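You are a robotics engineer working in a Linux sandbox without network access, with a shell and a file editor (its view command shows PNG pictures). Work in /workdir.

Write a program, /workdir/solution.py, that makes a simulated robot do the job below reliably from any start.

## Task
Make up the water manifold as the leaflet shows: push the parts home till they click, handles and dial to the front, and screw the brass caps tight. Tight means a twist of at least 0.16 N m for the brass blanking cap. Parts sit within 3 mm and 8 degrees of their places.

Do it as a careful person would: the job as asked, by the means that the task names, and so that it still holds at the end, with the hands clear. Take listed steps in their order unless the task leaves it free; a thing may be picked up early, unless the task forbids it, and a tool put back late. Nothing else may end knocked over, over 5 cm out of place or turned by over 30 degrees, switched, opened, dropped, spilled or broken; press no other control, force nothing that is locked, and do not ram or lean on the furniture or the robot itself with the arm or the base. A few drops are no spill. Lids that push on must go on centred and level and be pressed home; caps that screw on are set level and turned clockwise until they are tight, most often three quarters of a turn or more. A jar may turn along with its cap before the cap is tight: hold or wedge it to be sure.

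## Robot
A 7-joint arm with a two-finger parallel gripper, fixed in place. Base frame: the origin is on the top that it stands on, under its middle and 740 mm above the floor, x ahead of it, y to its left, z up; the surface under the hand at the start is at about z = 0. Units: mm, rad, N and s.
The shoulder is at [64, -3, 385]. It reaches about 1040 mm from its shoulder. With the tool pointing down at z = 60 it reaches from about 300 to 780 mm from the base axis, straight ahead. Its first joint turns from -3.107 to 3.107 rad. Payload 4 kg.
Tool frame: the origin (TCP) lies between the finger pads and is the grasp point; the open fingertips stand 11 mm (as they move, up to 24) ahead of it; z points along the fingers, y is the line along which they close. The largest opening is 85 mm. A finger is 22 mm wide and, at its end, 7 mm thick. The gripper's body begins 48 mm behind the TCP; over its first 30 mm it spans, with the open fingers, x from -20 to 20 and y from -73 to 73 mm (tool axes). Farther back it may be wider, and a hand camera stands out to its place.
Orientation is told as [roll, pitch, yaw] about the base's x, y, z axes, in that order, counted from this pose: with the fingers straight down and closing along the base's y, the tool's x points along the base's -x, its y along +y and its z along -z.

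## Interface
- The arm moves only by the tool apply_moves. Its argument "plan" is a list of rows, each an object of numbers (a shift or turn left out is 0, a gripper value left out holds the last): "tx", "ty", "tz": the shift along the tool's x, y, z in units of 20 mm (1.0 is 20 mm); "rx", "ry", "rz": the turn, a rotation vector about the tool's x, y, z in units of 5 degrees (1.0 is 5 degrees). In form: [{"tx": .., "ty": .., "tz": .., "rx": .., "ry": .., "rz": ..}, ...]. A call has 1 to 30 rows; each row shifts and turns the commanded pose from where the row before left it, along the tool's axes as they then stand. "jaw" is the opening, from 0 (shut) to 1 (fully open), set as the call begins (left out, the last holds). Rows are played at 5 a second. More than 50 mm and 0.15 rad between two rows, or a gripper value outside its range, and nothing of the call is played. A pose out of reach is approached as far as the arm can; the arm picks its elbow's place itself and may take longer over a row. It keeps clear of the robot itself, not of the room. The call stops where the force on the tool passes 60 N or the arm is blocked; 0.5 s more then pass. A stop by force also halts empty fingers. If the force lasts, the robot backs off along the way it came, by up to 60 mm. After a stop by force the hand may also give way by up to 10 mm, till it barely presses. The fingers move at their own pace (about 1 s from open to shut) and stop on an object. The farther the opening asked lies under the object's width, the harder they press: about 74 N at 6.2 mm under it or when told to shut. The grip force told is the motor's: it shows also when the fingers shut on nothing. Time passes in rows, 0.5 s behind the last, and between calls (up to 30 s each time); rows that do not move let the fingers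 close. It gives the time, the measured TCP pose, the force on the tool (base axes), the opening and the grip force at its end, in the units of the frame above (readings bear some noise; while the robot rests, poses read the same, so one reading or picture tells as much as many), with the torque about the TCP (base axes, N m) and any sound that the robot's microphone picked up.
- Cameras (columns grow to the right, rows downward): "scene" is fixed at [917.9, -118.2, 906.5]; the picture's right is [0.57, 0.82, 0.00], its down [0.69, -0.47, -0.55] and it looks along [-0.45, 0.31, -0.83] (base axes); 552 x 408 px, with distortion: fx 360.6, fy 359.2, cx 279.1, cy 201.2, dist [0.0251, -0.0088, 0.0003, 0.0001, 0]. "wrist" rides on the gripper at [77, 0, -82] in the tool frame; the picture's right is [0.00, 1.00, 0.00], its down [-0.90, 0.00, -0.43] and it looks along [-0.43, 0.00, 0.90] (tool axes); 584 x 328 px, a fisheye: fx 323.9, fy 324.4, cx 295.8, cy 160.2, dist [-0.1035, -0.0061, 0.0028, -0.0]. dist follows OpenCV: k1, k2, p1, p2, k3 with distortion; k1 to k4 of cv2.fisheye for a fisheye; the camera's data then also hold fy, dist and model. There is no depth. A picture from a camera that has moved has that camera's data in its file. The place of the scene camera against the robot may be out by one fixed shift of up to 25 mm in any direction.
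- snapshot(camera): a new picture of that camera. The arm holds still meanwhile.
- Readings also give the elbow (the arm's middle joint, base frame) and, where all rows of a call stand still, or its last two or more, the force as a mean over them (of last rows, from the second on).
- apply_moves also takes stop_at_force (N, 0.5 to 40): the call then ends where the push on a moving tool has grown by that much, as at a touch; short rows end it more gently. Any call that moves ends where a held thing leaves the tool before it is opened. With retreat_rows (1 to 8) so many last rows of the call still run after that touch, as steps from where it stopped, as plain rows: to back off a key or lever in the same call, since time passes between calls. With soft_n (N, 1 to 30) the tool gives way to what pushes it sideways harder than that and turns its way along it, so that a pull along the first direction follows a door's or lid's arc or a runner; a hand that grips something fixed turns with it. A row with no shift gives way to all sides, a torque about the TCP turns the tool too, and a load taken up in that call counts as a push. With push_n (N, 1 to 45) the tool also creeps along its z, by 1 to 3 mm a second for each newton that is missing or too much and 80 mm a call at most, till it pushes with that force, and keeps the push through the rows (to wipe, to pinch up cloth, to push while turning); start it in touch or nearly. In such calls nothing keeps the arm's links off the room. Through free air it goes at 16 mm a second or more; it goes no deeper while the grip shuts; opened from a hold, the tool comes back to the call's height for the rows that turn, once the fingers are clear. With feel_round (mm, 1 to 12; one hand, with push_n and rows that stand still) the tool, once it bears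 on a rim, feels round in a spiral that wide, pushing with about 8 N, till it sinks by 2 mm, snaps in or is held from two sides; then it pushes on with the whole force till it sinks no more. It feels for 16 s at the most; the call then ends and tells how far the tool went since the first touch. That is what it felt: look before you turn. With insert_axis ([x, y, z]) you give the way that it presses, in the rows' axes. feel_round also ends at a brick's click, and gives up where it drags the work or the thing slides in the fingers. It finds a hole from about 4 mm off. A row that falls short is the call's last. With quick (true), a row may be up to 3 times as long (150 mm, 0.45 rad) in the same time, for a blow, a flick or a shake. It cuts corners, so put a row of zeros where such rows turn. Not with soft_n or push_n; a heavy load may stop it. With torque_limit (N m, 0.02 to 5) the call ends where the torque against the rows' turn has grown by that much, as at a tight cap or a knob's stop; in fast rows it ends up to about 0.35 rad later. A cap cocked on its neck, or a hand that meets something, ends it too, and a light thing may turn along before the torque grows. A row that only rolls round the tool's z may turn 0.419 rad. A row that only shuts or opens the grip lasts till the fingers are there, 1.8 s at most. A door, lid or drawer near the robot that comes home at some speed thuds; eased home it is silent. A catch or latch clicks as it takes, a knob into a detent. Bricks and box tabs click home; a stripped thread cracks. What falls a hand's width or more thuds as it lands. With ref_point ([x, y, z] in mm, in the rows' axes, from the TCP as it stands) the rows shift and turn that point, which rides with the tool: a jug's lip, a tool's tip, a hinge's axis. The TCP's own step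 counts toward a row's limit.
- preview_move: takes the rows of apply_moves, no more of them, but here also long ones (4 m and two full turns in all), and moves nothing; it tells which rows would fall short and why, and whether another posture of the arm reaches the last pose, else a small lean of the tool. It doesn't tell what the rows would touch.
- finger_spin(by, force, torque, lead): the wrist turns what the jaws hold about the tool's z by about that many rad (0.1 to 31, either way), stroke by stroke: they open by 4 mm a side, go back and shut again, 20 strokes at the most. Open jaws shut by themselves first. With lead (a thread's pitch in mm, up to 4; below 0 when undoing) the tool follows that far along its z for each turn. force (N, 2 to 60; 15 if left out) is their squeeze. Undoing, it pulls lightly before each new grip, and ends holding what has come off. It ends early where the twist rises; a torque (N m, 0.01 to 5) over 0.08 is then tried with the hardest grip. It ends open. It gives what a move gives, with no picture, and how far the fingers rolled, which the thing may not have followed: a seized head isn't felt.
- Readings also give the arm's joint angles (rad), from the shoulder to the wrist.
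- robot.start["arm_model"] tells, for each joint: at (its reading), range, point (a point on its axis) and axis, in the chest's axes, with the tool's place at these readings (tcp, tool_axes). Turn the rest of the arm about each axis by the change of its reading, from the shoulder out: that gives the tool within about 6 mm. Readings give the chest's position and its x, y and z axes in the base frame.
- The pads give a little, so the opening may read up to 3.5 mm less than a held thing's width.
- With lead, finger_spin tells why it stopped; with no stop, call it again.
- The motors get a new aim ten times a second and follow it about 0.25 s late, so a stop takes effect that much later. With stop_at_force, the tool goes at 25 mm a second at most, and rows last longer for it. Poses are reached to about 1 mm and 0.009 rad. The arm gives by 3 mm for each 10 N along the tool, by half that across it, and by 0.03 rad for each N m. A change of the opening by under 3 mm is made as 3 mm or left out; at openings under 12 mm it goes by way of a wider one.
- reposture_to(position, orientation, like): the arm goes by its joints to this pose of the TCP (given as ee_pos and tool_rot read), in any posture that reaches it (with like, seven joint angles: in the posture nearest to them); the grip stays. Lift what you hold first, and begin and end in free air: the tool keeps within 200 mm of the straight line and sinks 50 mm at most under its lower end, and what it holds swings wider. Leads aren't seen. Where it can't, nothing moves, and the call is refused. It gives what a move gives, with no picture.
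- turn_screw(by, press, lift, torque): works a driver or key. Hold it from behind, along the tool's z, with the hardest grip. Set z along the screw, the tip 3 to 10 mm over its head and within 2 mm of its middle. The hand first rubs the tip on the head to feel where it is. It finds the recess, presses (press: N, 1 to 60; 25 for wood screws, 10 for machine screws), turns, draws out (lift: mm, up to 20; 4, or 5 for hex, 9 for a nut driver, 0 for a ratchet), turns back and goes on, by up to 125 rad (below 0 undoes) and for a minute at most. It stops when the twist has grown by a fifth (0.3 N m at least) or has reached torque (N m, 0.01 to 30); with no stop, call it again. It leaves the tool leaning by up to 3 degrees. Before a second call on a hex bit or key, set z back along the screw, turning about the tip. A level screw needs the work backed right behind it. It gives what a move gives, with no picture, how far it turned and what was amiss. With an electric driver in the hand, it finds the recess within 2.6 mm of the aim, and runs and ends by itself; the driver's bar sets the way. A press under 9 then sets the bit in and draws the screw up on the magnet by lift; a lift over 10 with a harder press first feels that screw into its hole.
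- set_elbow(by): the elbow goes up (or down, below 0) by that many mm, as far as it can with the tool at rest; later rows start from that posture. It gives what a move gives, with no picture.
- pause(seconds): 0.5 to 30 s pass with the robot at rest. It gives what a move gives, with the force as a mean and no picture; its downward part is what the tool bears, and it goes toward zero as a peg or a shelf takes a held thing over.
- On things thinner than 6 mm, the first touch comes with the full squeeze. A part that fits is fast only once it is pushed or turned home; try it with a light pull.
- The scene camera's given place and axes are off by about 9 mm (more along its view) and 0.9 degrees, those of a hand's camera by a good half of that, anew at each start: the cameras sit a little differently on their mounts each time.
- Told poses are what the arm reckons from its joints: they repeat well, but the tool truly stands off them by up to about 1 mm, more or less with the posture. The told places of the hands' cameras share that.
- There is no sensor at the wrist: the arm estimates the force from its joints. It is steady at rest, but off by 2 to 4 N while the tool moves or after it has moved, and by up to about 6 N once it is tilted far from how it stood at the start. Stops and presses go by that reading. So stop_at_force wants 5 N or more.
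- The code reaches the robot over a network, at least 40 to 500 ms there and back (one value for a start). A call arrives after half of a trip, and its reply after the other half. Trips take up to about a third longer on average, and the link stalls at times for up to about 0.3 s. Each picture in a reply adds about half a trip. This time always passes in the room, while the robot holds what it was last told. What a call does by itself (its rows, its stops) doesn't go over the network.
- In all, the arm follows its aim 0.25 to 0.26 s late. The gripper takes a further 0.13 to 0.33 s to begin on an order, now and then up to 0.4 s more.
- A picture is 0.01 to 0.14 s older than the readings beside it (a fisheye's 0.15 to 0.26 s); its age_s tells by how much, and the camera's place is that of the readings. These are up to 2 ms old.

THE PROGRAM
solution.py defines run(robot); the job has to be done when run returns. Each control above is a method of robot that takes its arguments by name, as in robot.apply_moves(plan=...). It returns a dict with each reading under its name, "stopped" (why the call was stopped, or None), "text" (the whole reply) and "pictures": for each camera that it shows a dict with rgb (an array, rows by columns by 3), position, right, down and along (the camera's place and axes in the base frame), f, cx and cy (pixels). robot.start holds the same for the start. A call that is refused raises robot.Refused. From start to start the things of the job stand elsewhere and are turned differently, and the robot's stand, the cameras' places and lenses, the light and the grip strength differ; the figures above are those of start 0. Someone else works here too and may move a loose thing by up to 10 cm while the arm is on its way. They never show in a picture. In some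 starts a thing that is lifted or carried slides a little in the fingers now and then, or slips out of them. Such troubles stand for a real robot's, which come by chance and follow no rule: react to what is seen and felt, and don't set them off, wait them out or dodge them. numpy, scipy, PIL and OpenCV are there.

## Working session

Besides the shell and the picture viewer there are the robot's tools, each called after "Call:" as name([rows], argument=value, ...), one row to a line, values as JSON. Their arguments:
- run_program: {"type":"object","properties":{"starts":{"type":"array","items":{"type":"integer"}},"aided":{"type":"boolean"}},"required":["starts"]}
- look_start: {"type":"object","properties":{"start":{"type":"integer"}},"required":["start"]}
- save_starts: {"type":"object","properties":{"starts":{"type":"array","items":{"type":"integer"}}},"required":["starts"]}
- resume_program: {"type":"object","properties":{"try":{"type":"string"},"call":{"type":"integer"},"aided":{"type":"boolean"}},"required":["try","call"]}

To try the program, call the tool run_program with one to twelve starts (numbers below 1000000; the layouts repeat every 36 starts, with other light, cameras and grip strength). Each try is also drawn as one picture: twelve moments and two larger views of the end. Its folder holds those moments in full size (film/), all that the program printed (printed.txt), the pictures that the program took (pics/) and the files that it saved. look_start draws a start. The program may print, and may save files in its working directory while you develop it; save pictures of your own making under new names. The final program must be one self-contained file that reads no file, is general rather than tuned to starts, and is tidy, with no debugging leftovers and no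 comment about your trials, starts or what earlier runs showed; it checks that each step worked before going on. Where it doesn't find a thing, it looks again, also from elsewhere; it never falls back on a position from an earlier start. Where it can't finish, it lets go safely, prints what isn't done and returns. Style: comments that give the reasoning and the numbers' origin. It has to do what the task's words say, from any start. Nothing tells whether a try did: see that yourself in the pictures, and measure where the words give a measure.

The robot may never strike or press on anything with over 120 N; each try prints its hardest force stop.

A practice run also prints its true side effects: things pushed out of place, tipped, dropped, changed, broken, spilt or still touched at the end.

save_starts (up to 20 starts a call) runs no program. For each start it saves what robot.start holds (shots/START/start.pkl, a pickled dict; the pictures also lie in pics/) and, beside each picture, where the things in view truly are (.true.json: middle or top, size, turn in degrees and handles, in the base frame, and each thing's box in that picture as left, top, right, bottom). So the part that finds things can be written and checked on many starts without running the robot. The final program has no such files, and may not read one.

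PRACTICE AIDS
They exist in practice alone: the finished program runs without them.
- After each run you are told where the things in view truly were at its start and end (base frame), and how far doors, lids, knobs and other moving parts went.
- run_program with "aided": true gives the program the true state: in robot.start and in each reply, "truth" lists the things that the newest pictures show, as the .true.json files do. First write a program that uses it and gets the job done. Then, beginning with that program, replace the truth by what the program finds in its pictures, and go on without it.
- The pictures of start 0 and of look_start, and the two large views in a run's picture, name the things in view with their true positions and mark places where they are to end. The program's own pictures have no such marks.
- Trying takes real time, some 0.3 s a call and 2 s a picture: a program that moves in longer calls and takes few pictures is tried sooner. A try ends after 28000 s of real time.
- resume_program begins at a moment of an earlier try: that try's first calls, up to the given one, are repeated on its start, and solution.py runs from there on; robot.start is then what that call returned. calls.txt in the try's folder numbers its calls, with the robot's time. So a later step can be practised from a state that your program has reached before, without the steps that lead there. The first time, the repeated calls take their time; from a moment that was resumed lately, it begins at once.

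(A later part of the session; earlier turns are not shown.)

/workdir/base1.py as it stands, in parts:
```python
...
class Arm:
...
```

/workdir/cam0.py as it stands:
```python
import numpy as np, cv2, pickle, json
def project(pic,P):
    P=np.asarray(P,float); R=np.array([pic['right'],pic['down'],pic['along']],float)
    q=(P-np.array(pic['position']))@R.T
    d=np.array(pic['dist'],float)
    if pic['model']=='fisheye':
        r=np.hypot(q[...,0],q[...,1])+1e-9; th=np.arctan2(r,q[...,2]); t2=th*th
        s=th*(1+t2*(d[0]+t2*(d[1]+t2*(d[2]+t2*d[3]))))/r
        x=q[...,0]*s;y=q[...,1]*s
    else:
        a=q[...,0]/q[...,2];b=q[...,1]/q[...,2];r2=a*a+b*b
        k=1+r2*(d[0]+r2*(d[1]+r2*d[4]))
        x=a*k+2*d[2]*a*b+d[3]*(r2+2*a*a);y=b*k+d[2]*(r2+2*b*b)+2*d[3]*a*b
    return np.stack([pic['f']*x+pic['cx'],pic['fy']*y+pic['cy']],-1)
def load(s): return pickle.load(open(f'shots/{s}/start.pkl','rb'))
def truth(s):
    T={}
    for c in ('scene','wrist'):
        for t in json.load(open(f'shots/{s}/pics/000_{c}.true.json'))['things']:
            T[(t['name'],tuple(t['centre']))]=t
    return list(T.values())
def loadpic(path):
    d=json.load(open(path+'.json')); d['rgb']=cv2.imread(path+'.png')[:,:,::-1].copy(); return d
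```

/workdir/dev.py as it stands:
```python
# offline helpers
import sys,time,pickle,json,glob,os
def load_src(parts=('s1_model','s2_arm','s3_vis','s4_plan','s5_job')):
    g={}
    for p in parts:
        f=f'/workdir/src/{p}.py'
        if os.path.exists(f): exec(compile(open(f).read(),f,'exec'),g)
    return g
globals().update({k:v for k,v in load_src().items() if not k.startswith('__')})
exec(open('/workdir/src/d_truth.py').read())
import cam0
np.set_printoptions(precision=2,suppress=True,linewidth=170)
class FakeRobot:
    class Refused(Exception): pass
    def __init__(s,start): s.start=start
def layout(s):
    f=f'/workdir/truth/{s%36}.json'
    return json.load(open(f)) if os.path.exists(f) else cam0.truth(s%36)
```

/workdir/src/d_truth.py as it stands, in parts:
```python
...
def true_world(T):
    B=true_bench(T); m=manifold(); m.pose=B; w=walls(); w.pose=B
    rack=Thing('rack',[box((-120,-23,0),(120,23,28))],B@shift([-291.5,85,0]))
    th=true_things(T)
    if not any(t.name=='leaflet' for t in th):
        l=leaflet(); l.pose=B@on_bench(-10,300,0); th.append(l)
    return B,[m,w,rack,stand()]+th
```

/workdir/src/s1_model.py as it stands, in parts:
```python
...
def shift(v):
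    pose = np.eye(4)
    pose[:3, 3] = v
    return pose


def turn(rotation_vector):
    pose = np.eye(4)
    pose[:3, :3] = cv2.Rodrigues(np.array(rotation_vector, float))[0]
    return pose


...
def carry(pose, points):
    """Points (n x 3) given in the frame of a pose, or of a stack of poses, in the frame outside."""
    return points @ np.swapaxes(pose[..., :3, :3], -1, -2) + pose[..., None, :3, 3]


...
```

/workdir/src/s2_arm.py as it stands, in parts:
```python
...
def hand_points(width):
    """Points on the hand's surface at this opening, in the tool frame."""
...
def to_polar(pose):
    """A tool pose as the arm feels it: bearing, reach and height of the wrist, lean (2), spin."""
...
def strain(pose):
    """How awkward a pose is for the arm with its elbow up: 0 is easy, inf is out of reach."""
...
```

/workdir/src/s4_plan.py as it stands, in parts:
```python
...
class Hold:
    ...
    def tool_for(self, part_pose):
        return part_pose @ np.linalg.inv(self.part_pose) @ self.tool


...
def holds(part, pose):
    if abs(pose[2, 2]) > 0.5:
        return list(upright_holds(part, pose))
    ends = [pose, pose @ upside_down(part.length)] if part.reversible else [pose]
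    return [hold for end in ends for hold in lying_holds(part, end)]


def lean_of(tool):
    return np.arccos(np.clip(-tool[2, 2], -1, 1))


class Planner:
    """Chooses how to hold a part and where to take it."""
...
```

```bash
cd /workdir && cat > t10.py <<'EOF'
from dev import *
def why(s,n,i,z):
    st=cam0.load(s); B,W=true_world(layout(s))
    arm=Arm(FakeRobot(st),lambda:W); pl=Planner(arm)
    p=[t for t in W if t.name==n][0]; seat=B@shift([PORTS[i],0,z])@turn(-Z*np.pi/2)
    print(s,n,p.middle,p.pose[:3,2])
    for h in holds(p,p.pose):
        if not h.exact or lean_of(h.tool_for(seat))>61*DEG: continue
        P=carry(h.tool,hand_points(h.width+11))
        g={t.name:round(float(t.gap(P,10).min())) for t in W if t is not p and t.gap(P,10).min()<10}
        print('  lean %.0f camup %d'%(lean_of(h.tool)/DEG,h.tool[2,0]>0),np.array([strain(h.tool),strain(h.hover)]),to_polar(h.tool),'low %.1f'%P[:,2].min(),g)
why(0,'red valve',1,89); why(2,'red valve',1,89); why(9,'gauge',3,119)
EOF
python3 t10.py
```

```text
0 red valve [595.13 397.61  12.89] [-0.98  0.21  0.  ]
  lean 30 camup 1 [0. 0.] [  0.86 570.26 -90.59  -0.46  -0.25   1.07] low 3.6 {'leaflet': 1}
  lean 30 camup 0 [0.11 0.  ] [  0.86 570.26 -90.59  -0.46  -0.25  -2.07] low 3.6 {'leaflet': 0}
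  lean 35 camup 1 [0. 0.] [   0.9   559.32 -105.31   -0.55   -0.27    1.11] low 3.5 {'leaflet': 0}
  lean 35 camup 0 [0.05 0.  ] [   0.9   559.32 -105.31   -0.55   -0.27   -2.04] low 3.5 {'leaflet': -1}
  lean 40 camup 1 [0. 0.] [   0.93  549.74 -122.14   -0.64   -0.29    1.14] low 3.4 {'leaflet': 0}
  lean 40 camup 0 [0. 0.] [   0.93  549.74 -122.14   -0.64   -0.29   -2.  ] low 3.4 {'leaflet': -1}
  lean 45 camup 1 [0. 0.] [   0.97  541.51 -140.96   -0.73   -0.3     1.18] low 3.3 {'leaflet': -1}
  lean 45 camup 0 [0. 0.] [   0.97  541.51 -140.96   -0.73   -0.3    -1.96] low 3.3 {'leaflet': -1}
  lean 50 camup 1 [0. 0.] [   1.    534.55 -161.62   -0.82   -0.31    1.21] low 3.2 {'leaflet': -1}
  lean 50 camup 0 [0. 0.] [   1.    534.55 -161.62   -0.82   -0.31   -1.93] low 2.0 {'leaflet': -1}
  lean 55 camup 1 [0. 0.] [   1.03  528.78 -183.97   -0.91   -0.31    1.24] low 3.0 {'leaflet': -1}
  lean 55 camup 0 [0. 0.] [   1.03  528.78 -183.97   -0.91   -0.31   -1.9 ] low -9.5 {'leaflet': -1}
  lean 60 camup 1 [0. 0.] [   1.06  524.09 -207.83   -1.     -0.31    1.27] low 2.9 {'leaflet': -1}
  lean 60 camup 0 [0. 0.] [   1.06  524.09 -207.83   -1.     -0.31   -1.87] low -21.0 {'leaflet': -1}
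  lean 65 camup 1 [0. 0.] [   1.08  520.37 -233.02   -1.09   -0.31    1.29] low 2.8 {'leaflet': -1}
  lean 65 camup 0 [0. 0.] [   1.08  520.37 -233.02   -1.09   -0.31   -1.85] low -32.2 {'leaflet': -1}
2 red valve [ 390.07 -199.63   12.89] [0.99 0.1  0.  ]
  lean 30 camup 1 [1.03 1.08] [ -0.35 528.16 -90.59  -0.23   0.47   2.68] low 3.6 {}
  lean 30 camup 0 [0. 0.] [ -0.35 528.16 -90.59  -0.23   0.47  -0.46] low 3.6 {}
  lean 35 camup 1 [1.06 1.11] [  -0.33  549.41 -105.31   -0.26    0.55    2.7 ] low 3.5 {}
  lean 35 camup 0 [0. 0.] [  -0.33  549.41 -105.31   -0.26    0.55   -0.44] low 3.5 {}
  lean 40 camup 1 [1.08 1.14] [  -0.32  569.57 -122.14   -0.29    0.64    2.72] low 3.4 {'walls': 3}
  lean 40 camup 0 [0. 0.] [  -0.32  569.57 -122.14   -0.29    0.64   -0.42] low 3.4 {'walls': 3}
  lean 45 camup 1 [1.1  1.27] [  -0.3   588.43 -140.96   -0.31    0.72    2.73] low 3.3 {'walls': -18}
  lean 45 camup 0 [0.   0.11] [  -0.3   588.43 -140.96   -0.31    0.72   -0.41] low 3.3 {'walls': -18}
  lean 50 camup 1 [1.12 1.74] [  -0.29  605.81 -161.62   -0.34    0.81    2.75] low 3.2 {'walls': -36}
  lean 50 camup 0 [0.   0.56] [  -0.29  605.81 -161.62   -0.34    0.81   -0.39] low 2.0 {'walls': -36}
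  lean 55 camup 1 [1.22  inf] [  -0.28  621.55 -183.97   -0.36    0.89    2.76] low 3.0 {'walls': -53}
  lean 55 camup 0 [0.09  inf] [  -0.28  621.55 -183.97   -0.36    0.89   -0.38] low -9.5 {'walls': -53}
  lean 60 camup 1 [1.63  inf] [  -0.27  635.49 -207.83   -0.38    0.97    2.77] low 2.9 {'walls': -66}
  lean 60 camup 0 [0.48  inf] [  -0.27  635.49 -207.83   -0.38    0.97   -0.38] low -21.0 {'walls': -66}
  lean 65 camup 1 [2.25  inf] [  -0.26  647.51 -233.02   -0.41    1.06    2.77] low 2.8 {'walls': -78}
  lean 65 camup 0 [1.09  inf] [  -0.26  647.51 -233.02   -0.41    1.06   -0.37] low -32.2 {'walls': -78}
9 gauge [ 349. -229.   12.] [-0.09  1.    0.  ]
  lean 30 camup 1 [0.   0.58] [ -0.17 277.16 -91.82  -0.51  -0.13   1.31] low 4.0 {'short pipe': 10}
  lean 30 camup 0 [0.   0.58] [ -0.17 277.16 -91.82  -0.51  -0.13  -1.83] low 4.0 {}
  lean 35 camup 1 [0.   0.57] [  -0.09  272.11 -106.48   -0.6    -0.11    1.4 ] low 3.9 {'short pipe': 9}
  lean 35 camup 0 [0.   0.57] [  -0.09  272.11 -106.48   -0.6    -0.11   -1.75] low 3.9 {'rack': 7}
  lean 40 camup 1 [0.   0.42] [  -0.01  269.14 -123.23   -0.7    -0.07    1.48] low 3.8 {'short pipe': 6}
  lean 40 camup 0 [0.   0.42] [  -0.01  269.14 -123.23   -0.7    -0.07   -1.67] low 3.8 {'rack': 0, 'short pipe': 6, 'long pipe': 5}
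  lean 45 camup 1 [0.   0.13] [   0.07  267.99 -141.97   -0.79   -0.01    1.55] low 3.6 {'short pipe': 7}
  lean 45 camup 0 [0.   0.13] [   0.07  267.99 -141.97   -0.79   -0.01   -1.59] low 3.6 {'rack': -1, 'short pipe': 9, 'long pipe': -2}
  lean 50 camup 1 [0. 0.] [   0.14  268.3  -162.54   -0.87    0.05    1.62] low 3.5 {'rack': 7, 'short pipe': 6}
  lean 50 camup 0 [0. 0.] [   0.14  268.3  -162.54   -0.87    0.05   -1.52] low 1.1 {'rack': -2, 'short pipe': 4, 'long pipe': -6}
  lean 55 camup 1 [0. 0.] [   0.2   269.72 -184.78   -0.95    0.11    1.69] low 3.3 {'rack': -2, 'short pipe': 5, 'long pipe': 4}
  lean 55 camup 0 [0. 0.] [   0.2   269.72 -184.78   -0.95    0.11   -1.46] low -10.3 {'rack': -2, 'short pipe': 1, 'long pipe': -4}
  lean 60 camup 1 [0.   0.01] [   0.26  271.83 -208.54   -1.03    0.18    1.74] low 3.2 {'rack': -8, 'long pipe': -2, 'short pipe': -1}
  lean 60 camup 0 [0. 0.] [   0.26  271.83 -208.54   -1.03    0.18   -1.4 ] low -21.7 {'rack': -6, 'long pipe': -6, 'short pipe': -1}
  lean 65 camup 1 [0.   0.08] [   0.3   274.29 -233.62   -1.11    0.24    1.79] low 3.0 {'rack': -10, 'long pipe': 1, 'short pipe': -3}
  lean 65 camup 0 [0. 0.] [   0.3   274.29 -233.62   -1.11    0.24   -1.36] low -32.8 {'rack': -13, 'long pipe': -6, 'short pipe': -3}
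```

```bash
cd /workdir && cat > t10.py <<'EOF'
from dev import *
def why(s,n,i,z,lean):
    st=cam0.load(s); B,W=true_world(layout(s))
    arm=Arm(FakeRobot(st),lambda:W); pl=Planner(arm)
    def seat(i,z): return B@shift([PORTS[i],0,z])@turn(-Z*np.pi/2)
    steps=[('long pipe',0,49),('short pipe',1,49),('long pipe',2,49),('short pipe',3,49),('blue valve',0,119),('red valve',1,89),('green valve',2,119),('coupler',3,89),('cap',1,152),('cap',0,182),('cap',2,182),('gauge',3,119)]
    for m,j,zz in steps:
        p=[t for t in W if t.name==m and not t.fitted][0]
        if m==n: break
        p.pose=seat(j,zz); p.fitted=True
    print(s,n,p.middle,p.pose[:3,2])
    for h in holds(p,p.pose):
        if not h.exact or abs(lean_of(h.tool_for(seat(i,z)))/DEG-lean)>1 or h.tool[2,0]<0: continue
        for a in range(-180,180,30):
            T=h.tool_for(seat(i,z)@turn(Z*a*DEG))
            P=carry(T,hand_points(h.width+12))
            g={t.name:round(float(t.gap(P,10).min())) for t in W if t is not p and t.gap(P,10).min()<10}
            print('  ',a,'%.2f'%strain(T),to_polar(T),g)
why(2,'red valve',1,89,60); why(9,'gauge',3,119,45)
EOF
python3 t10.py
```

```text
2 red valve [ 390.07 -199.63   12.89] [0.99 0.1  0.  ]
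   -180 0.67 [  1.24 623.71 -95.35  -0.18   1.03  -0.17] {'long pipe': -4, 'blue valve': -4}
   -150 0.32 [  1.47 580.76 -95.35  -0.47   0.93  -0.47] {'long pipe': -4, 'blue valve': -8}
   -120 0.88 [  1.69 498.89 -95.35  -0.73   0.75  -0.77] {'long pipe': -5, 'blue valve': -8}
   -90 inf [  1.9  384.09 -95.35  -0.93   0.49  -1.09] {'blue valve': -2}
   -60 inf [  2.04 245.67 -95.35  -1.04   0.11  -1.47] {'stand': -25, 'long pipe': 10}
   -30 inf [  1.85 103.56 -95.35  -0.86  -0.6   -2.18] {'stand': -11, 'long pipe': -6}
   0 inf [  0.35 109.27 -95.35   0.92  -0.51   2.08] {'stand': -3, 'long pipe': -4, 'short pipe': 5}
   30 0.58 [  0.2  252.34 -95.35   1.03   0.18   1.4 ] {'long pipe': -4}
   60 0.00 [  0.34 389.95 -95.35   0.9    0.54   1.03] {'long pipe': -5}
   90 0.00 [  0.55 503.41 -95.35   0.68   0.8    0.71] {}
   120 0.18 [  0.77 583.61 -95.35   0.42   0.96   0.41] {'long pipe': 10, 'blue valve': 0}
   150 0.70 [  1.01 624.68 -95.35   0.12   1.04   0.12] {'long pipe': -6, 'blue valve': -6}
9 gauge [ 349. -229.   12.] [-0.09  1.    0.  ]
   -180 0.00 [ -1.76 425.71  30.48   0.77   0.14   1.39] {}
   -150 0.00 [ -1.66 536.09  30.48   0.64   0.45   0.96] {}
   -120 0.13 [ -1.51 619.71  30.48   0.43   0.66   0.58] {}
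   -90 0.84 [ -1.34 667.31  30.48   0.18   0.76   0.23] {}
   -60 0.97 [ -1.16 674.34  30.48  -0.09   0.78  -0.11] {}
   -30 0.42 [ -0.99 640.19  30.48  -0.35   0.7   -0.46] {}
   0 0.00 [ -0.83 568.    30.48  -0.58   0.53  -0.83] {}
   30 0.00 [ -0.71 465.26  30.48  -0.74   0.26  -1.23] {'green valve': 7, 'cap': -3}
   60 0.00 [ -0.68 346.13  30.48  -0.78  -0.12  -1.73] {'cap': 1}
   90 inf [ -0.89 241.98  30.48  -0.5   -0.61  -2.46] {}
   120 inf [ -1.4  221.61  30.48   0.27  -0.74   2.79] {'cap': 1}
   150 0.00 [ -1.72 306.62  30.48   0.73  -0.28   1.94] {'green valve': 7, 'cap': -3}
```

```bash
cd /workdir && ls && wc -l src/* && cat src/s1_model.py
```

```text
base1.py
build.sh
cam0.py
dev.py
kin0.py
lib0.py
m0.npy
pics
runs
sheet.py
shots
solution.py
src
start0
t1.py
t10.py
t2.py
t3.py
t4.py
t5.py
t6.py
t7.py
t8.py
t9.py
tab.py
v
vis0.py
   32 src/d_truth.py
  295 src/s1_model.py
  296 src/s2_arm.py
  147 src/s4_plan.py
  770 total
"""Makes up the water manifold: pipes, valves, coupler, caps and gauge, in the leaflet's order.

Everything is found in the wrist camera's pictures, by matching small solid models of the
things.  The same models keep the hand clear of the things and say where a part may be held.
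Lengths are in mm, forces in N, angles in rad; a pose is a 4 x 4 matrix in the base frame.
"""
import itertools

import cv2
import numpy as np
from scipy.optimize import least_squares
from scipy.spatial.transform import Rotation

X, Y, Z = np.eye(3)
DEG = np.pi / 180


class Trouble(Exception):
    """A step did not go as planned.  It may be tried again after a new look."""


class NoWay(Trouble):
    """The arm has no free way to a pose; nothing has moved."""


# ---------------------------------------------------------------------------- poses

def unit(v):
    return v / np.linalg.norm(v, axis=-1, keepdims=True)


def wrap(angle):
    return (angle + np.pi) % (2 * np.pi) - np.pi


def shift(v):
    pose = np.eye(4)
    pose[:3, 3] = v
    return pose


def turn(rotation_vector):
    pose = np.eye(4)
    pose[:3, :3] = cv2.Rodrigues(np.array(rotation_vector, float))[0]
    return pose


def frame(origin, z, x):
    """The pose with this z axis whose x axis lies as near to x as it can."""
    z = unit(np.array(z, float))
    x = unit(x - z * (z @ x))
    pose = shift(origin)
    pose[:3, :3] = np.c_[x, np.cross(z, x), z]
    return pose


def on_bench(x, y, yaw):
    return shift([x, y, 0]) @ turn(Z * yaw)


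def yaw_of(pose):
    return np.arctan2(pose[1, 0], pose[0, 0])


def carry(pose, points):
    """Points (n x 3) given in the frame of a pose, or of a stack of poses, in the frame outside."""
    return points @ np.swapaxes(pose[..., :3, :3], -1, -2) + pose[..., None, :3, 3]


def difference(a, b):
    """Shift and rotation vector from pose a to pose b, in the axes of a."""
    step = np.linalg.inv(a) @ b
    return step[:3, 3], Rotation.from_matrix(step[:3, :3]).as_rotvec()


def straight(a, b, step, angle=0.13):
    """Poses on the straight way from a to b (a left out), at most step and angle apart."""
    move, spin = difference(a, b)
    n = int(max(1, np.ceil(np.linalg.norm(move) / step), np.ceil(np.linalg.norm(spin) / angle)))
    return [a @ shift(move * i / n) @ turn(spin * i / n) for i in range(1, n + 1)]


def spaced(low, high, step):
    return np.linspace(low, high, int(np.ceil((high - low) / step)) + 1)


def lattice(*axes):
    return np.stack(np.meshgrid(*axes, indexing="ij"), -1).reshape(-1, len(axes))


# ---------------------------------------------------------------------------- solids

class Solid:
    """A box, or a cylinder about its z axis, with its half sizes and its colour class."""

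    def __init__(self, pose, half, colour=None, is_round=False):
        self.pose, self.half = pose, np.array(half, float)
        self.colour, self.is_round = colour, is_round

    def distance(self, points):
        """Signed distance of points from the surface, negative inside."""
        p = np.abs((points - self.pose[:3, 3]) @ self.pose[:3, :3])
        if self.is_round:
            over = [np.hypot(p[..., 0], p[..., 1]) - self.half[0], p[..., 2] - self.half[2]]
        else:
            over = [p[..., i] - self.half[i] for i in range(3)]
        return np.sqrt(sum(np.maximum(o, 0) ** 2 for o in over)) + np.minimum(np.maximum.reduce(over), 0)

    def skin(self, step):
        """Points on the surface, about step apart."""
        x, y, z = (spaced(-h, h, step) for h in self.half)
        if self.is_round:
            around = spaced(0, 2 * np.pi, min(step / self.half[0], 0.8))[1:]
            r, a, h = lattice(spaced(0, self.half[0], step), around, z).T
            points = np.c_[r * np.cos(a), r * np.sin(a), h]
        else:
            points = lattice(x, y, z)
        points = carry(self.pose, np.unique(points.round(3), axis=0))
        return points[self.distance(points) > -0.01]

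    def outline(self, eye, step):
        """Points on the edges that may show from the eye, and the edges' directions there."""
        lines = []
        if self.is_round:
            r, h = self.half[0], self.half[2]
            around = spaced(0, 2 * np.pi, min(step / r, 0.4))[1:]
            ring = np.c_[np.cos(around), np.sin(around), 0 * around]
            lines += [(r * ring + Z * end, np.cross(Z, ring)) for end in (-h, h)]
            eye = (eye - self.pose[:3, 3]) @ self.pose[:3, :3]
            if np.hypot(*eye[:2]) > r:
                for side in (-1, 1):
                    a = np.arctan2(eye[1], eye[0]) + side * np.arccos(r / np.hypot(*eye[:2]))
                    lines.append((lattice([r * np.cos(a)], [r * np.sin(a)], spaced(-h, h, step)), Z))
        else:
            for along in range(3):
                axes = [spaced(-h, h, step) if i == along else (-h, h) for i, h in enumerate(self.half)]
                lines.append((lattice(*axes), np.eye(3)[along]))
        points = np.concatenate([p for p, _ in lines])
        tangents = np.concatenate([np.broadcast_to(t, p.shape) for p, t in lines])
        return carry(self.pose, points), tangents @ self.pose[:3, :3].T


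def box(low, high, colour=None):
    low, high = np.array(low, float), np.array(high, float)
    return Solid(shift((low + high) / 2), (high - low) / 2, colour)


def rod(start, end, radius, colour=None, axis=Z, at=(0, 0, 0)):
    """A cylinder that runs from start to end along a main axis through the point at."""
    pose = frame(np.array(at) + axis * (start + end) / 2, axis, np.roll(axis, 1))
    return Solid(pose, (radius, radius, (end - start) / 2), colour, True)


class Thing:
    """Solids that move together.  The pose is None while it is not known."""

    def __init__(self, name, solids, pose=None):
        self.name, self.solids, self.pose = name, solids, pose
        corners = np.concatenate([carry(s.pose, lattice(*zip(-s.half, s.half))) for s in solids])
        self.bounds = box(corners.min(0), corners.max(0))

    def distance(self, points):
        """Signed distance of points that are given in the thing's own frame."""
        return np.minimum.reduce([s.distance(points) for s in self.solids])

    def gap(self, points, limit):
        """Distance of base frame points from the thing, told up to limit."""
        local = (points - self.pose[:3, 3]) @ self.pose[:3, :3]
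        near = (np.abs(local - self.bounds.pose[:3, 3]) < self.bounds.half + limit).all(-1)
        gaps = np.full(near.shape, float(limit))
        if near.any():
            gaps[near] = np.minimum(self.distance(local[near]), limit)
        return gaps

    @property
    def middle(self):
        return (self.pose @ self.bounds.pose)[:3, 3]


def gaps(things, points, limit):
    return np.minimum.reduce([np.full(points.shape[:-1], float(limit))] + [t.gap(points, limit) for t in things])


# ---------------------------------------------------------------------------- the kit
# All sizes are the things' own, measured in close pictures.  A part's frame has its origin in
# the middle of the end that goes on first, z along its axis and x towards its handle or dial.

def standing(height=0):
    return shift(Z * height)


def upside_down(length):
    return shift(Z * length) @ turn(X * np.pi)


def lying(length, height, roll=0):
    """The part's axis lies along x at this height; at roll 0 its front looks along y."""
    return frame([-length / 2, 0, height], X, np.array([0, np.cos(roll), np.sin(roll)]))


class Part(Thing):
    """A loose part.  rests names the ways in which it can rest on the bench.

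    lying_hold is (place along the axis, width there, how far the middle of that width lies to
    the front); top_hold is (width, how far the fingertips reach down from the upper end).
    """

    def __init__(self, kind, name, solids, length, rests, lying_hold, top_hold):
        super().__init__(name, solids)
        self.kind, self.length, self.rests = kind, length, rests
        self.lying_hold, self.top_hold = lying_hold, top_hold
        self.has_front = kind in ("valve", "gauge")
        self.reversible = kind in ("pipe", "coupler")
        self.skin = np.concatenate([s.skin(7) for s in solids])
        self.rest = None
        self.fitted = False


def pipe(name, length):
    # In the rack its foot stands 6 above the bench.
    rests = {"racked": standing(6), "lying": lying(length, 7.5)}
    return Part("pipe", name, [rod(0, length, 7.5, "copper")], length, rests, (length - 20, 15, 0), (15, 24))


def valve(colour):
    solids = [rod(0, 2.5, 11, "dark"), rod(2.5, 19, 13.5, "white"), rod(19, 48, 12.7, "white"),
              rod(48, 53.5, 13, colour), rod(53.5, 57.5, 14.2, "white"), rod(57.5, 68, 12, "brass"),
              rod(12, 19, 7.3, colour, X, (0, 0, 40.5)), box((19, -18, 35), (26.5, 8, 46), colour)]
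    # It rolls until the long or the short end of its lever meets the bench.
    rests = {"lying": lying(68, 13.8, 9 * DEG), "rolled over": lying(68, 13.8, 192 * DEG),
             "standing": standing(), "upside down": upside_down(68)}
    return Part("valve", colour + " valve", solids, 68, rests, (40.5, 41, 6.5), (24, 9.5))


def coupler():
    solids = [rod(0, 2.5, 11, "dark"), rod(2.5, 19, 13.5, "white"), rod(19, 37, 12.5, "white"),
              rod(37, 53.5, 13.5, "white"), rod(53.5, 56, 11, "dark")]
    rests = {"lying": lying(56, 13.5), "standing": standing()}
    return Part("coupler", "coupler", solids, 56, rests, (28, 26, 0), (27, 20))


def cap():
    rests = {"standing": standing(), "upside down": upside_down(18), "lying": lying(18, 16)}
    return Part("cap", "cap", [rod(0, 18, 16, "brass")], 18, rests, (11, 32, 0), (32, 12.5))


def gauge():
    solids = [rod(0, 36, 7.5, "brass"), rod(36, 47, 9, "brass"), rod(-12, 11.5, 25, "dark", X, (0, 0, 71)),
              rod(11.5, 12, 22, "white", X, (0, 0, 71))]
    rests = {"lying": lying(96, 12, -90 * DEG), "rolled over": lying(96, 12, 90 * DEG), "standing": standing()}
    return Part("gauge", "gauge", solids, 96, rests, (71, 50, 0), (24, 36))


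# The manifold's frame has its origin on the bench under the middle of the board; x runs from
# the blue inlet to the far end, and y away from the labels, so that -y is the front.
PORTS = (-99, -33, 33, 99)
PORT_FLOOR, PORT_MOUTH = 49, 72
SOCKET_DEPTH = 26           # of the valves and the coupler


def port(x):
    return [rod(31, PORT_MOUTH - 2.5, 13.5, "white", at=(x, 0, 0)),
            rod(PORT_MOUTH - 2.5, PORT_MOUTH, 11, "dark", at=(x, 0, 0)),
            rod(PORT_MOUTH - 0.1, PORT_MOUTH, 8, "dark", at=(x, 0, 0))]


def manifold():
    runs = [(-205, -190, 13, "blue"), (-190, -165, 11, "copper"), (-165, -125, 18, "white"),
            (-125, 120, 15, "white"), (120, 150, 18, "white"), (150, 168, 12, "white"),
            (-73, -59, 17.5, "dark"), (59, 73, 17.5, "dark")]
    solids = [rod(*run, X, (0, 0, 31)) for run in runs] + [s for x in PORTS for s in port(x)]
    return Thing("manifold", solids + [box((-170, -55, 0), (170, 55, 12))])


def leaflet():
    """An A3 card that leans back on a folded leg; the origin lies under its middle."""
    solids = []
    for foot, colour in ((np.array([0, -96, 0]), "white"), (np.array([0, 96, 0]), None)):
        ridge = np.array([0, 38, 265])
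        solids.append(Solid(frame((foot + ridge) / 2, ridge - foot, X),
                            (210, 1, np.linalg.norm(ridge - foot) / 2), colour))
    return Thing("leaflet", solids)


def stand():
    """The robot's own pedestal, plate, first link and pole."""
    solids = [rod(0, 72, 102, at=(10, 0, 0)), box((-105, -127, 72), (118, 220, 98)),
              rod(98, 440, 55, at=(60, 0, 0)), rod(98, 112, 47, at=(-58, 175, 0)),
              rod(98, 1400, 32, at=(-58, 175, 0))]
    return Thing("stand", solids, np.eye(4))


def walls():
    """Room that is kept free at the back and at the far end of the bench, in the manifold's frame."""
    return Thing("walls", [box((-1500, 455, -100), (1500, 900, 1800)), box((690, -1500, -100), (1100, 900, 1800))])
```

```bash
cd /workdir && cat src/s2_arm.py
```

```text
# ---------------------------------------------------------------------------- the arm

OPEN = 85
SHOULDER = np.array([60., 0, 385])      # where the first two joints' axes cross
WRIST = 309                             # from the TCP back to the wrist's middle joint
DOWN = np.diag([1., -1, -1, 1])         # fingers down, camera outwards: the last joint's middle
SPRING = 0.38                           # mm that the arm gives for each N of downward push


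def fingertip(width):
    """How far the fingertips stand ahead of the TCP: the fingers swing on 57 mm links."""
    return 24.3 - 57.15 * (1 - np.cos(np.arcsin((width / 2 - 5.5) / 57.15)))


def hand_body():
    """Palm, body, camera and the arm's last links, in the tool frame."""
    return Thing("hand", [box((-20, -45, -88), (20, 45, -47)), rod(-140, -80, 38), rod(-355, -140, 45),
                          box((-52, -25, -116), (0, 25, -80)), box((30, -15, -111), (96, 15, -79)),
                          box((0, -48, -161), (78, 48, -136))], np.eye(4))


BODY_POINTS = np.concatenate([s.skin(14 if s.half[2] < 50 else 25) for s in hand_body().solids])
BODY_POINTS = BODY_POINTS[hand_body().distance(BODY_POINTS) > -0.1]


def hand_points(width):
    """Points on the hand's surface at this opening, in the tool frame."""
    tip, half = fingertip(width), width / 2
    knots = [-90, -68, tip - 44, tip - 30, tip - 17, tip]
    knuckle = 60 + 0.14 * width
    points = []
    for z in spaced(-90, tip, 6):
        outer = np.interp(z, knots, [knuckle, knuckle, half + 29, half + 15, half + 9, half + 7])
        inner = np.interp(z, knots, [30, 30, half + 3, half, half, half])
        side = np.interp(z, knots, [20, 20, 19, 12, 11, 11])
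        section = np.r_[lattice([-side, side], spaced(inner, outer - 8, 10), [z]),
                        lattice([-min(side, 14), 0, min(side, 14)], [outer], [z])]
        points += [section, section * [1, -1, 1]]
    return np.concatenate(points + [BODY_POINTS])


def tool_pose(reading):
    pose = shift(reading["ee_pos"])
    pose[:3, :3] = Rotation.from_euler("xyz", reading["tool_rot"]).as_matrix() @ np.diag([-1., 1, -1])
    return pose


def to_polar(pose):
    """A tool pose as the arm feels it: bearing, reach and height of the wrist, lean (2), spin."""
    wrist = pose[:3, 3] - WRIST * pose[:3, 2] - SHOULDER
    bearing = np.arctan2(wrist[1], wrist[0])
    local = turn(-Z * bearing) @ pose
    lean = np.cross(-Z, local[:3, 2])
    lean *= np.arccos(np.clip(-local[2, 2], -1, 1)) / max(np.linalg.norm(lean), 1e-9)
    spin = yaw_of(DOWN @ turn(-lean) @ local)
    return np.array([bearing, np.hypot(*wrist[:2]), wrist[2], lean[0], lean[1], spin])


def from_polar(bearing, reach, height, lean_x, lean_y, spin):
    return (shift(SHOULDER) @ turn(Z * bearing) @ shift([reach, 0, height]) @ turn([lean_x, lean_y, 0])
            @ DOWN @ turn(Z * spin) @ shift(Z * WRIST))


def strain(pose):
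    """How awkward a pose is for the arm with its elbow up: 0 is easy, inf is out of reach."""
    bearing, reach, height, _, _, spin = to_polar(pose)
    upper, lower, span = 421, 314, np.hypot(reach, height)
    # The elbow's range leaves the wrist 243 to 735 from the shoulder; beyond 1.75 rad to the
    # left the upper arm comes near the pole.
    if not 255 < span < 722 or reach < 150 or not -2.4 < bearing < 1.75:
        return np.inf
    slope = np.arctan2(height, reach) - np.arccos((lower ** 2 + span ** 2 - upper ** 2) / (2 * lower * span))
    forearm = np.array([np.cos(slope) * np.cos(bearing), np.cos(slope) * np.sin(bearing), np.sin(slope)])
    bend = np.arccos(np.clip(forearm @ pose[:3, 2], -1, 1))
    if bend > 1.95:
        return np.inf
    return (max(0, 290 - span) / 35 + max(0, span - 680) / 40 + max(0, bend - 1.6) * 3
            + max(0, 0.35 - bend) * 3 + max(0, abs(spin) - 2) * 1.5 + max(0, bearing - 1.4) * 3)


class Joints:
    """The arm's kinematics, from the model that the robot gives at the start."""

    def __init__(self, start):
        model = start["arm_model"]
        chest = shift(start["chest position"])
        chest[:3, :3] = np.array(start["chest axes"]).T
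        self.zero, self.range = np.array(model["at"]), np.array(model["range"])
        self.points = carry(chest, np.array(model["point"]))
        self.axes = unit(np.array(model["axis"]) @ chest[:3, :3].T)
        axes = np.array(model["tool_axes"])
        self.tool = chest @ frame(model["tcp"], axes[2], axes[0])

    def forward(self, angles):
        """The tool's pose, and a point on each joint's axis with the axes' directions."""
        moved, points, axes = np.eye(4), [], []
        for point, axis, angle in zip(self.points, self.axes, angles - self.zero):
            points.append(moved[:3, :3] @ point + moved[:3, 3])
            axes.append(moved[:3, :3] @ axis)
            step = turn(axis * angle)
            step[:3, 3] = point - step[:3, :3] @ point
            moved = moved @ step
        return moved @ self.tool, np.array(points), np.array(axes)

    def track(self, angles, path, elbow_up):
        """Joint angles and joint places along a path, as far as the arm can follow it.

        Like the arm's controller this takes the least joint motion; with elbow_up it also
        counts on the elbow being raised on the way.
        """
        states = []
        for goal in path:
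            for attempt in range(8):
                pose, points, axes = self.forward(angles)
                spin = cv2.Rodrigues(goal[:3, :3] @ pose[:3, :3].T)[0][:, 0]
                error = np.r_[(goal[:3, 3] - pose[:3, 3]) / 300, spin]
                if attempt > 0 and np.linalg.norm(error) < 0.004:
                    break
                jacobian = np.c_[np.cross(axes, pose[:3, 3] - points) / 300, axes].T
                wish = np.zeros(7)
                if elbow_up and attempt == 0:
                    wish[2] = np.clip(-0.5 * angles[2], -0.2, 0.2)
                    wish[[4, 6]] = np.clip(angles[[4, 6]], -2.6, 2.6) - angles[[4, 6]]
                step = wish + jacobian.T @ np.linalg.solve(jacobian @ jacobian.T + 5e-4 * np.eye(6),
                                                           error - jacobian @ wish)
                angles = np.clip(angles + step, self.range[:, 0] + 0.06, self.range[:, 1] - 0.06)
            else:
                break
            states.append((angles, points))
        return states


def elbow_offset(points):
    """How far the elbow has swung out of the upright plane through shoulder and wrist."""
    return abs((points[3] - SHOULDER) @ unit(np.cross(Z, points[5] - SHOULDER)))


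def link_points(points):
    """Points along the upper arm and the forearm, which are about 50 mm in radius."""
    return np.r_[np.linspace(points[2], points[3], 6), np.linspace(points[3], points[5], 9)]


class Arm:
    """Moves the tool clear of the known things, and keeps count of the commanded pose."""

    def __init__(self, robot, obstacles):
        self.robot, self.obstacles = robot, obstacles
        self.joints = Joints(robot.start)
        self.reading = robot.start
        self.pose = tool_pose(self.reading)
        self.opening = OPEN
        self.load = None            # points of a held part, in the tool frame
        self.sounds = []

    @property
    def measured(self):
        return tool_pose(self.reading)

    @property
    def angles(self):
        return np.array(self.reading["joint angles"])

    @property
    def force(self):
        return np.array(self.reading["ft_force"])

    @property
    def width(self):
        return self.reading["gripper_width"]

    def call(self, control, **arguments):
        try:
            self.reading = getattr(self.robot, control)(**arguments)
        except self.robot.Refused as refusal:
            raise Trouble(f"{control} was refused: {refusal}")
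        if self.reading.get("heard"):
            self.sounds.append(str(self.reading["heard"]))
        return self.reading["stopped"]

    def heard(self, sound):
        return any(sound in s for s in self.sounds)

    def play(self, path, **options):
        """Plays up to 30 poses as rows.  Returns why the call stopped early, or None."""
        rows = []
        for a, b in zip([self.pose] + path, path):
            move, spin = difference(a, b)
            values = np.r_[move / 20, spin / (5 * DEG)]
            rows.append(dict(zip(("tx", "ty", "tz", "rx", "ry", "rz"), values.tolist())))
        stopped = self.call("apply_moves", plan=rows, **options)
        self.pose = path[-1]
        if not stopped and "out of reach" in self.reading["text"]:
            stopped = "out of reach"
        if stopped:
            self.pose = self.measured
        return stopped

    def move(self, goal, step=30):
        """A short straight move that is expected to meet nothing."""
        self.follow(straight(self.pose, goal, step))

    def feel(self, goal, force, step=5):
        """A slow straight move that ends at a touch.  Tells whether there was one."""
        path = straight(self.pose, goal, step)
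        for first in range(0, len(path), 30):
            stopped = self.play(path[first:first + 30], stop_at_force=force)
            if stopped and "as much as was asked" not in stopped:
                raise Trouble(stopped)
            if stopped:
                return True
        return False

    def grip(self, opening):
        if abs(opening - self.opening) > 0.5:
            self.opening = opening
            self.play([self.pose], jaw=min(opening / OPEN, 1))

    def raise_elbow(self):
        self.call("set_elbow", by=400)

    def follow(self, path):
        """Plays a path, and raises the elbow whenever the turning of the tool has swung it out."""
        while path:
            offset = elbow_offset(self.joints.forward(self.angles)[1])
            states = self.joints.track(self.angles, path[:30], elbow_up=False)
            good = len(list(itertools.takewhile(lambda s: elbow_offset(s[1]) < max(140, offset + 50), states)))
            count = max(good, 4)
            stopped = self.play(path[:count])
            if stopped:
                raise Trouble(stopped)
            path = path[count:]
            if path and good < 30:
                self.raise_elbow()
        move, spin = difference(self.pose, self.measured)
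        if np.linalg.norm(move) > 6 or np.linalg.norm(spin) > 0.05:
            self.pose = self.measured
            raise Trouble("the tool fell short of its pose")

    def clearance(self, poses, opening, load=None, ignore=(), limit=30):
        """For each tool pose the least gap between the things and the hand with its load."""
        points = hand_points(opening) if load is None else np.r_[hand_points(opening), load]
        things = [t for t in self.obstacles() if t not in ignore]
        return gaps(things, carry(np.array(poses), points), limit).min(-1)

    def hop(self, poses, opening, load, margin=18):
        """Lifts a row of poses into the lowest arch that passes over everything, or gives None."""
        points = hand_points(opening) if load is None else np.r_[hand_points(opening), load]
        points, things = carry(np.array(poses), points), self.obstacles()
        lifts = np.maximum(0, margin - points[..., 2].min(-1))
        for _ in range(24):
            raised = points + lifts[:, None, None] * Z
            blocked = gaps(things, raised, margin).min(-1) < margin
            if not blocked.any():
                return [shift(Z * lift) @ pose for lift, pose in zip(lifts, poses)]
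            # The neighbours of a blocked pose rise too, since the hand sweeps what lies between.
            lifts += 18 * (np.convolve(blocked, [1, 1, 1])[1:-1] > 0)
            lifts = np.minimum(np.maximum.accumulate(lifts), np.maximum.accumulate(lifts[::-1])[::-1])
        return None

    def plan(self, start, angles, goal, opening, load=None):
        """A free path that swings round the robot's axis, with the joint angles at its end."""
        a, b = to_polar(start), to_polar(goal)
        # Spin and last joint turn against each other; that tells which turn the spin is in.
        a[5] += 2 * np.pi * np.round((-angles[6] - angles[4] * np.cos(angles[5]) - a[5]) / (2 * np.pi))
        spins = [s for s in b[5] + 2 * np.pi * np.arange(-1, 2) if abs(s) < 3.9]
        for b[5] in sorted(spins, key=lambda s: abs(s) + 0.3 * abs(s - a[5])):
            change = np.abs(b - a)
            length = change[0] * max(a[1], b[1]) + np.hypot(*change[1:3]) + 150 * np.hypot(*change[3:5])
            count = int(max(length / 42, (np.linalg.norm(change[3:]) + change[0]) / 0.16)) + 2
            arch = self.hop([from_polar(*p) for p in np.linspace(a, b, count)], opening, load)
            if arch is None:
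                continue
            path = []
            corners = [start] + arch + [goal]
            for before, after in zip(corners, corners[1:]):
                if not np.allclose(before, after, atol=1e-4):
                    path += straight(before, after, 48, 0.145)
                    # The arm lags by more than a row: let it catch up at the arch's two corners.
                    if after is arch[0] or (after is arch[-1] and after[2, 3] > goal[2, 3] + 1):
                        path += [after]
            states = self.joints.track(angles, path or [goal], elbow_up=True)
            if len(states) < max(len(path), 1):
                continue
            links = np.array([link_points(points) for _, points in states])
            if gaps([t for t in self.obstacles() if t.name != "stand"], links, 70).min() >= 70:
                return path, states[-1][0]
        raise NoWay("no free way for the arm")

    def go(self, goal):
        """Travels to a pose over whatever stands between."""
        if elbow_offset(self.joints.forward(self.angles)[1]) > 125:
            self.raise_elbow()
        opening = self.opening if self.load is None else self.width
        self.follow(self.plan(self.pose, self.angles, goal, opening, self.load)[0])
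```

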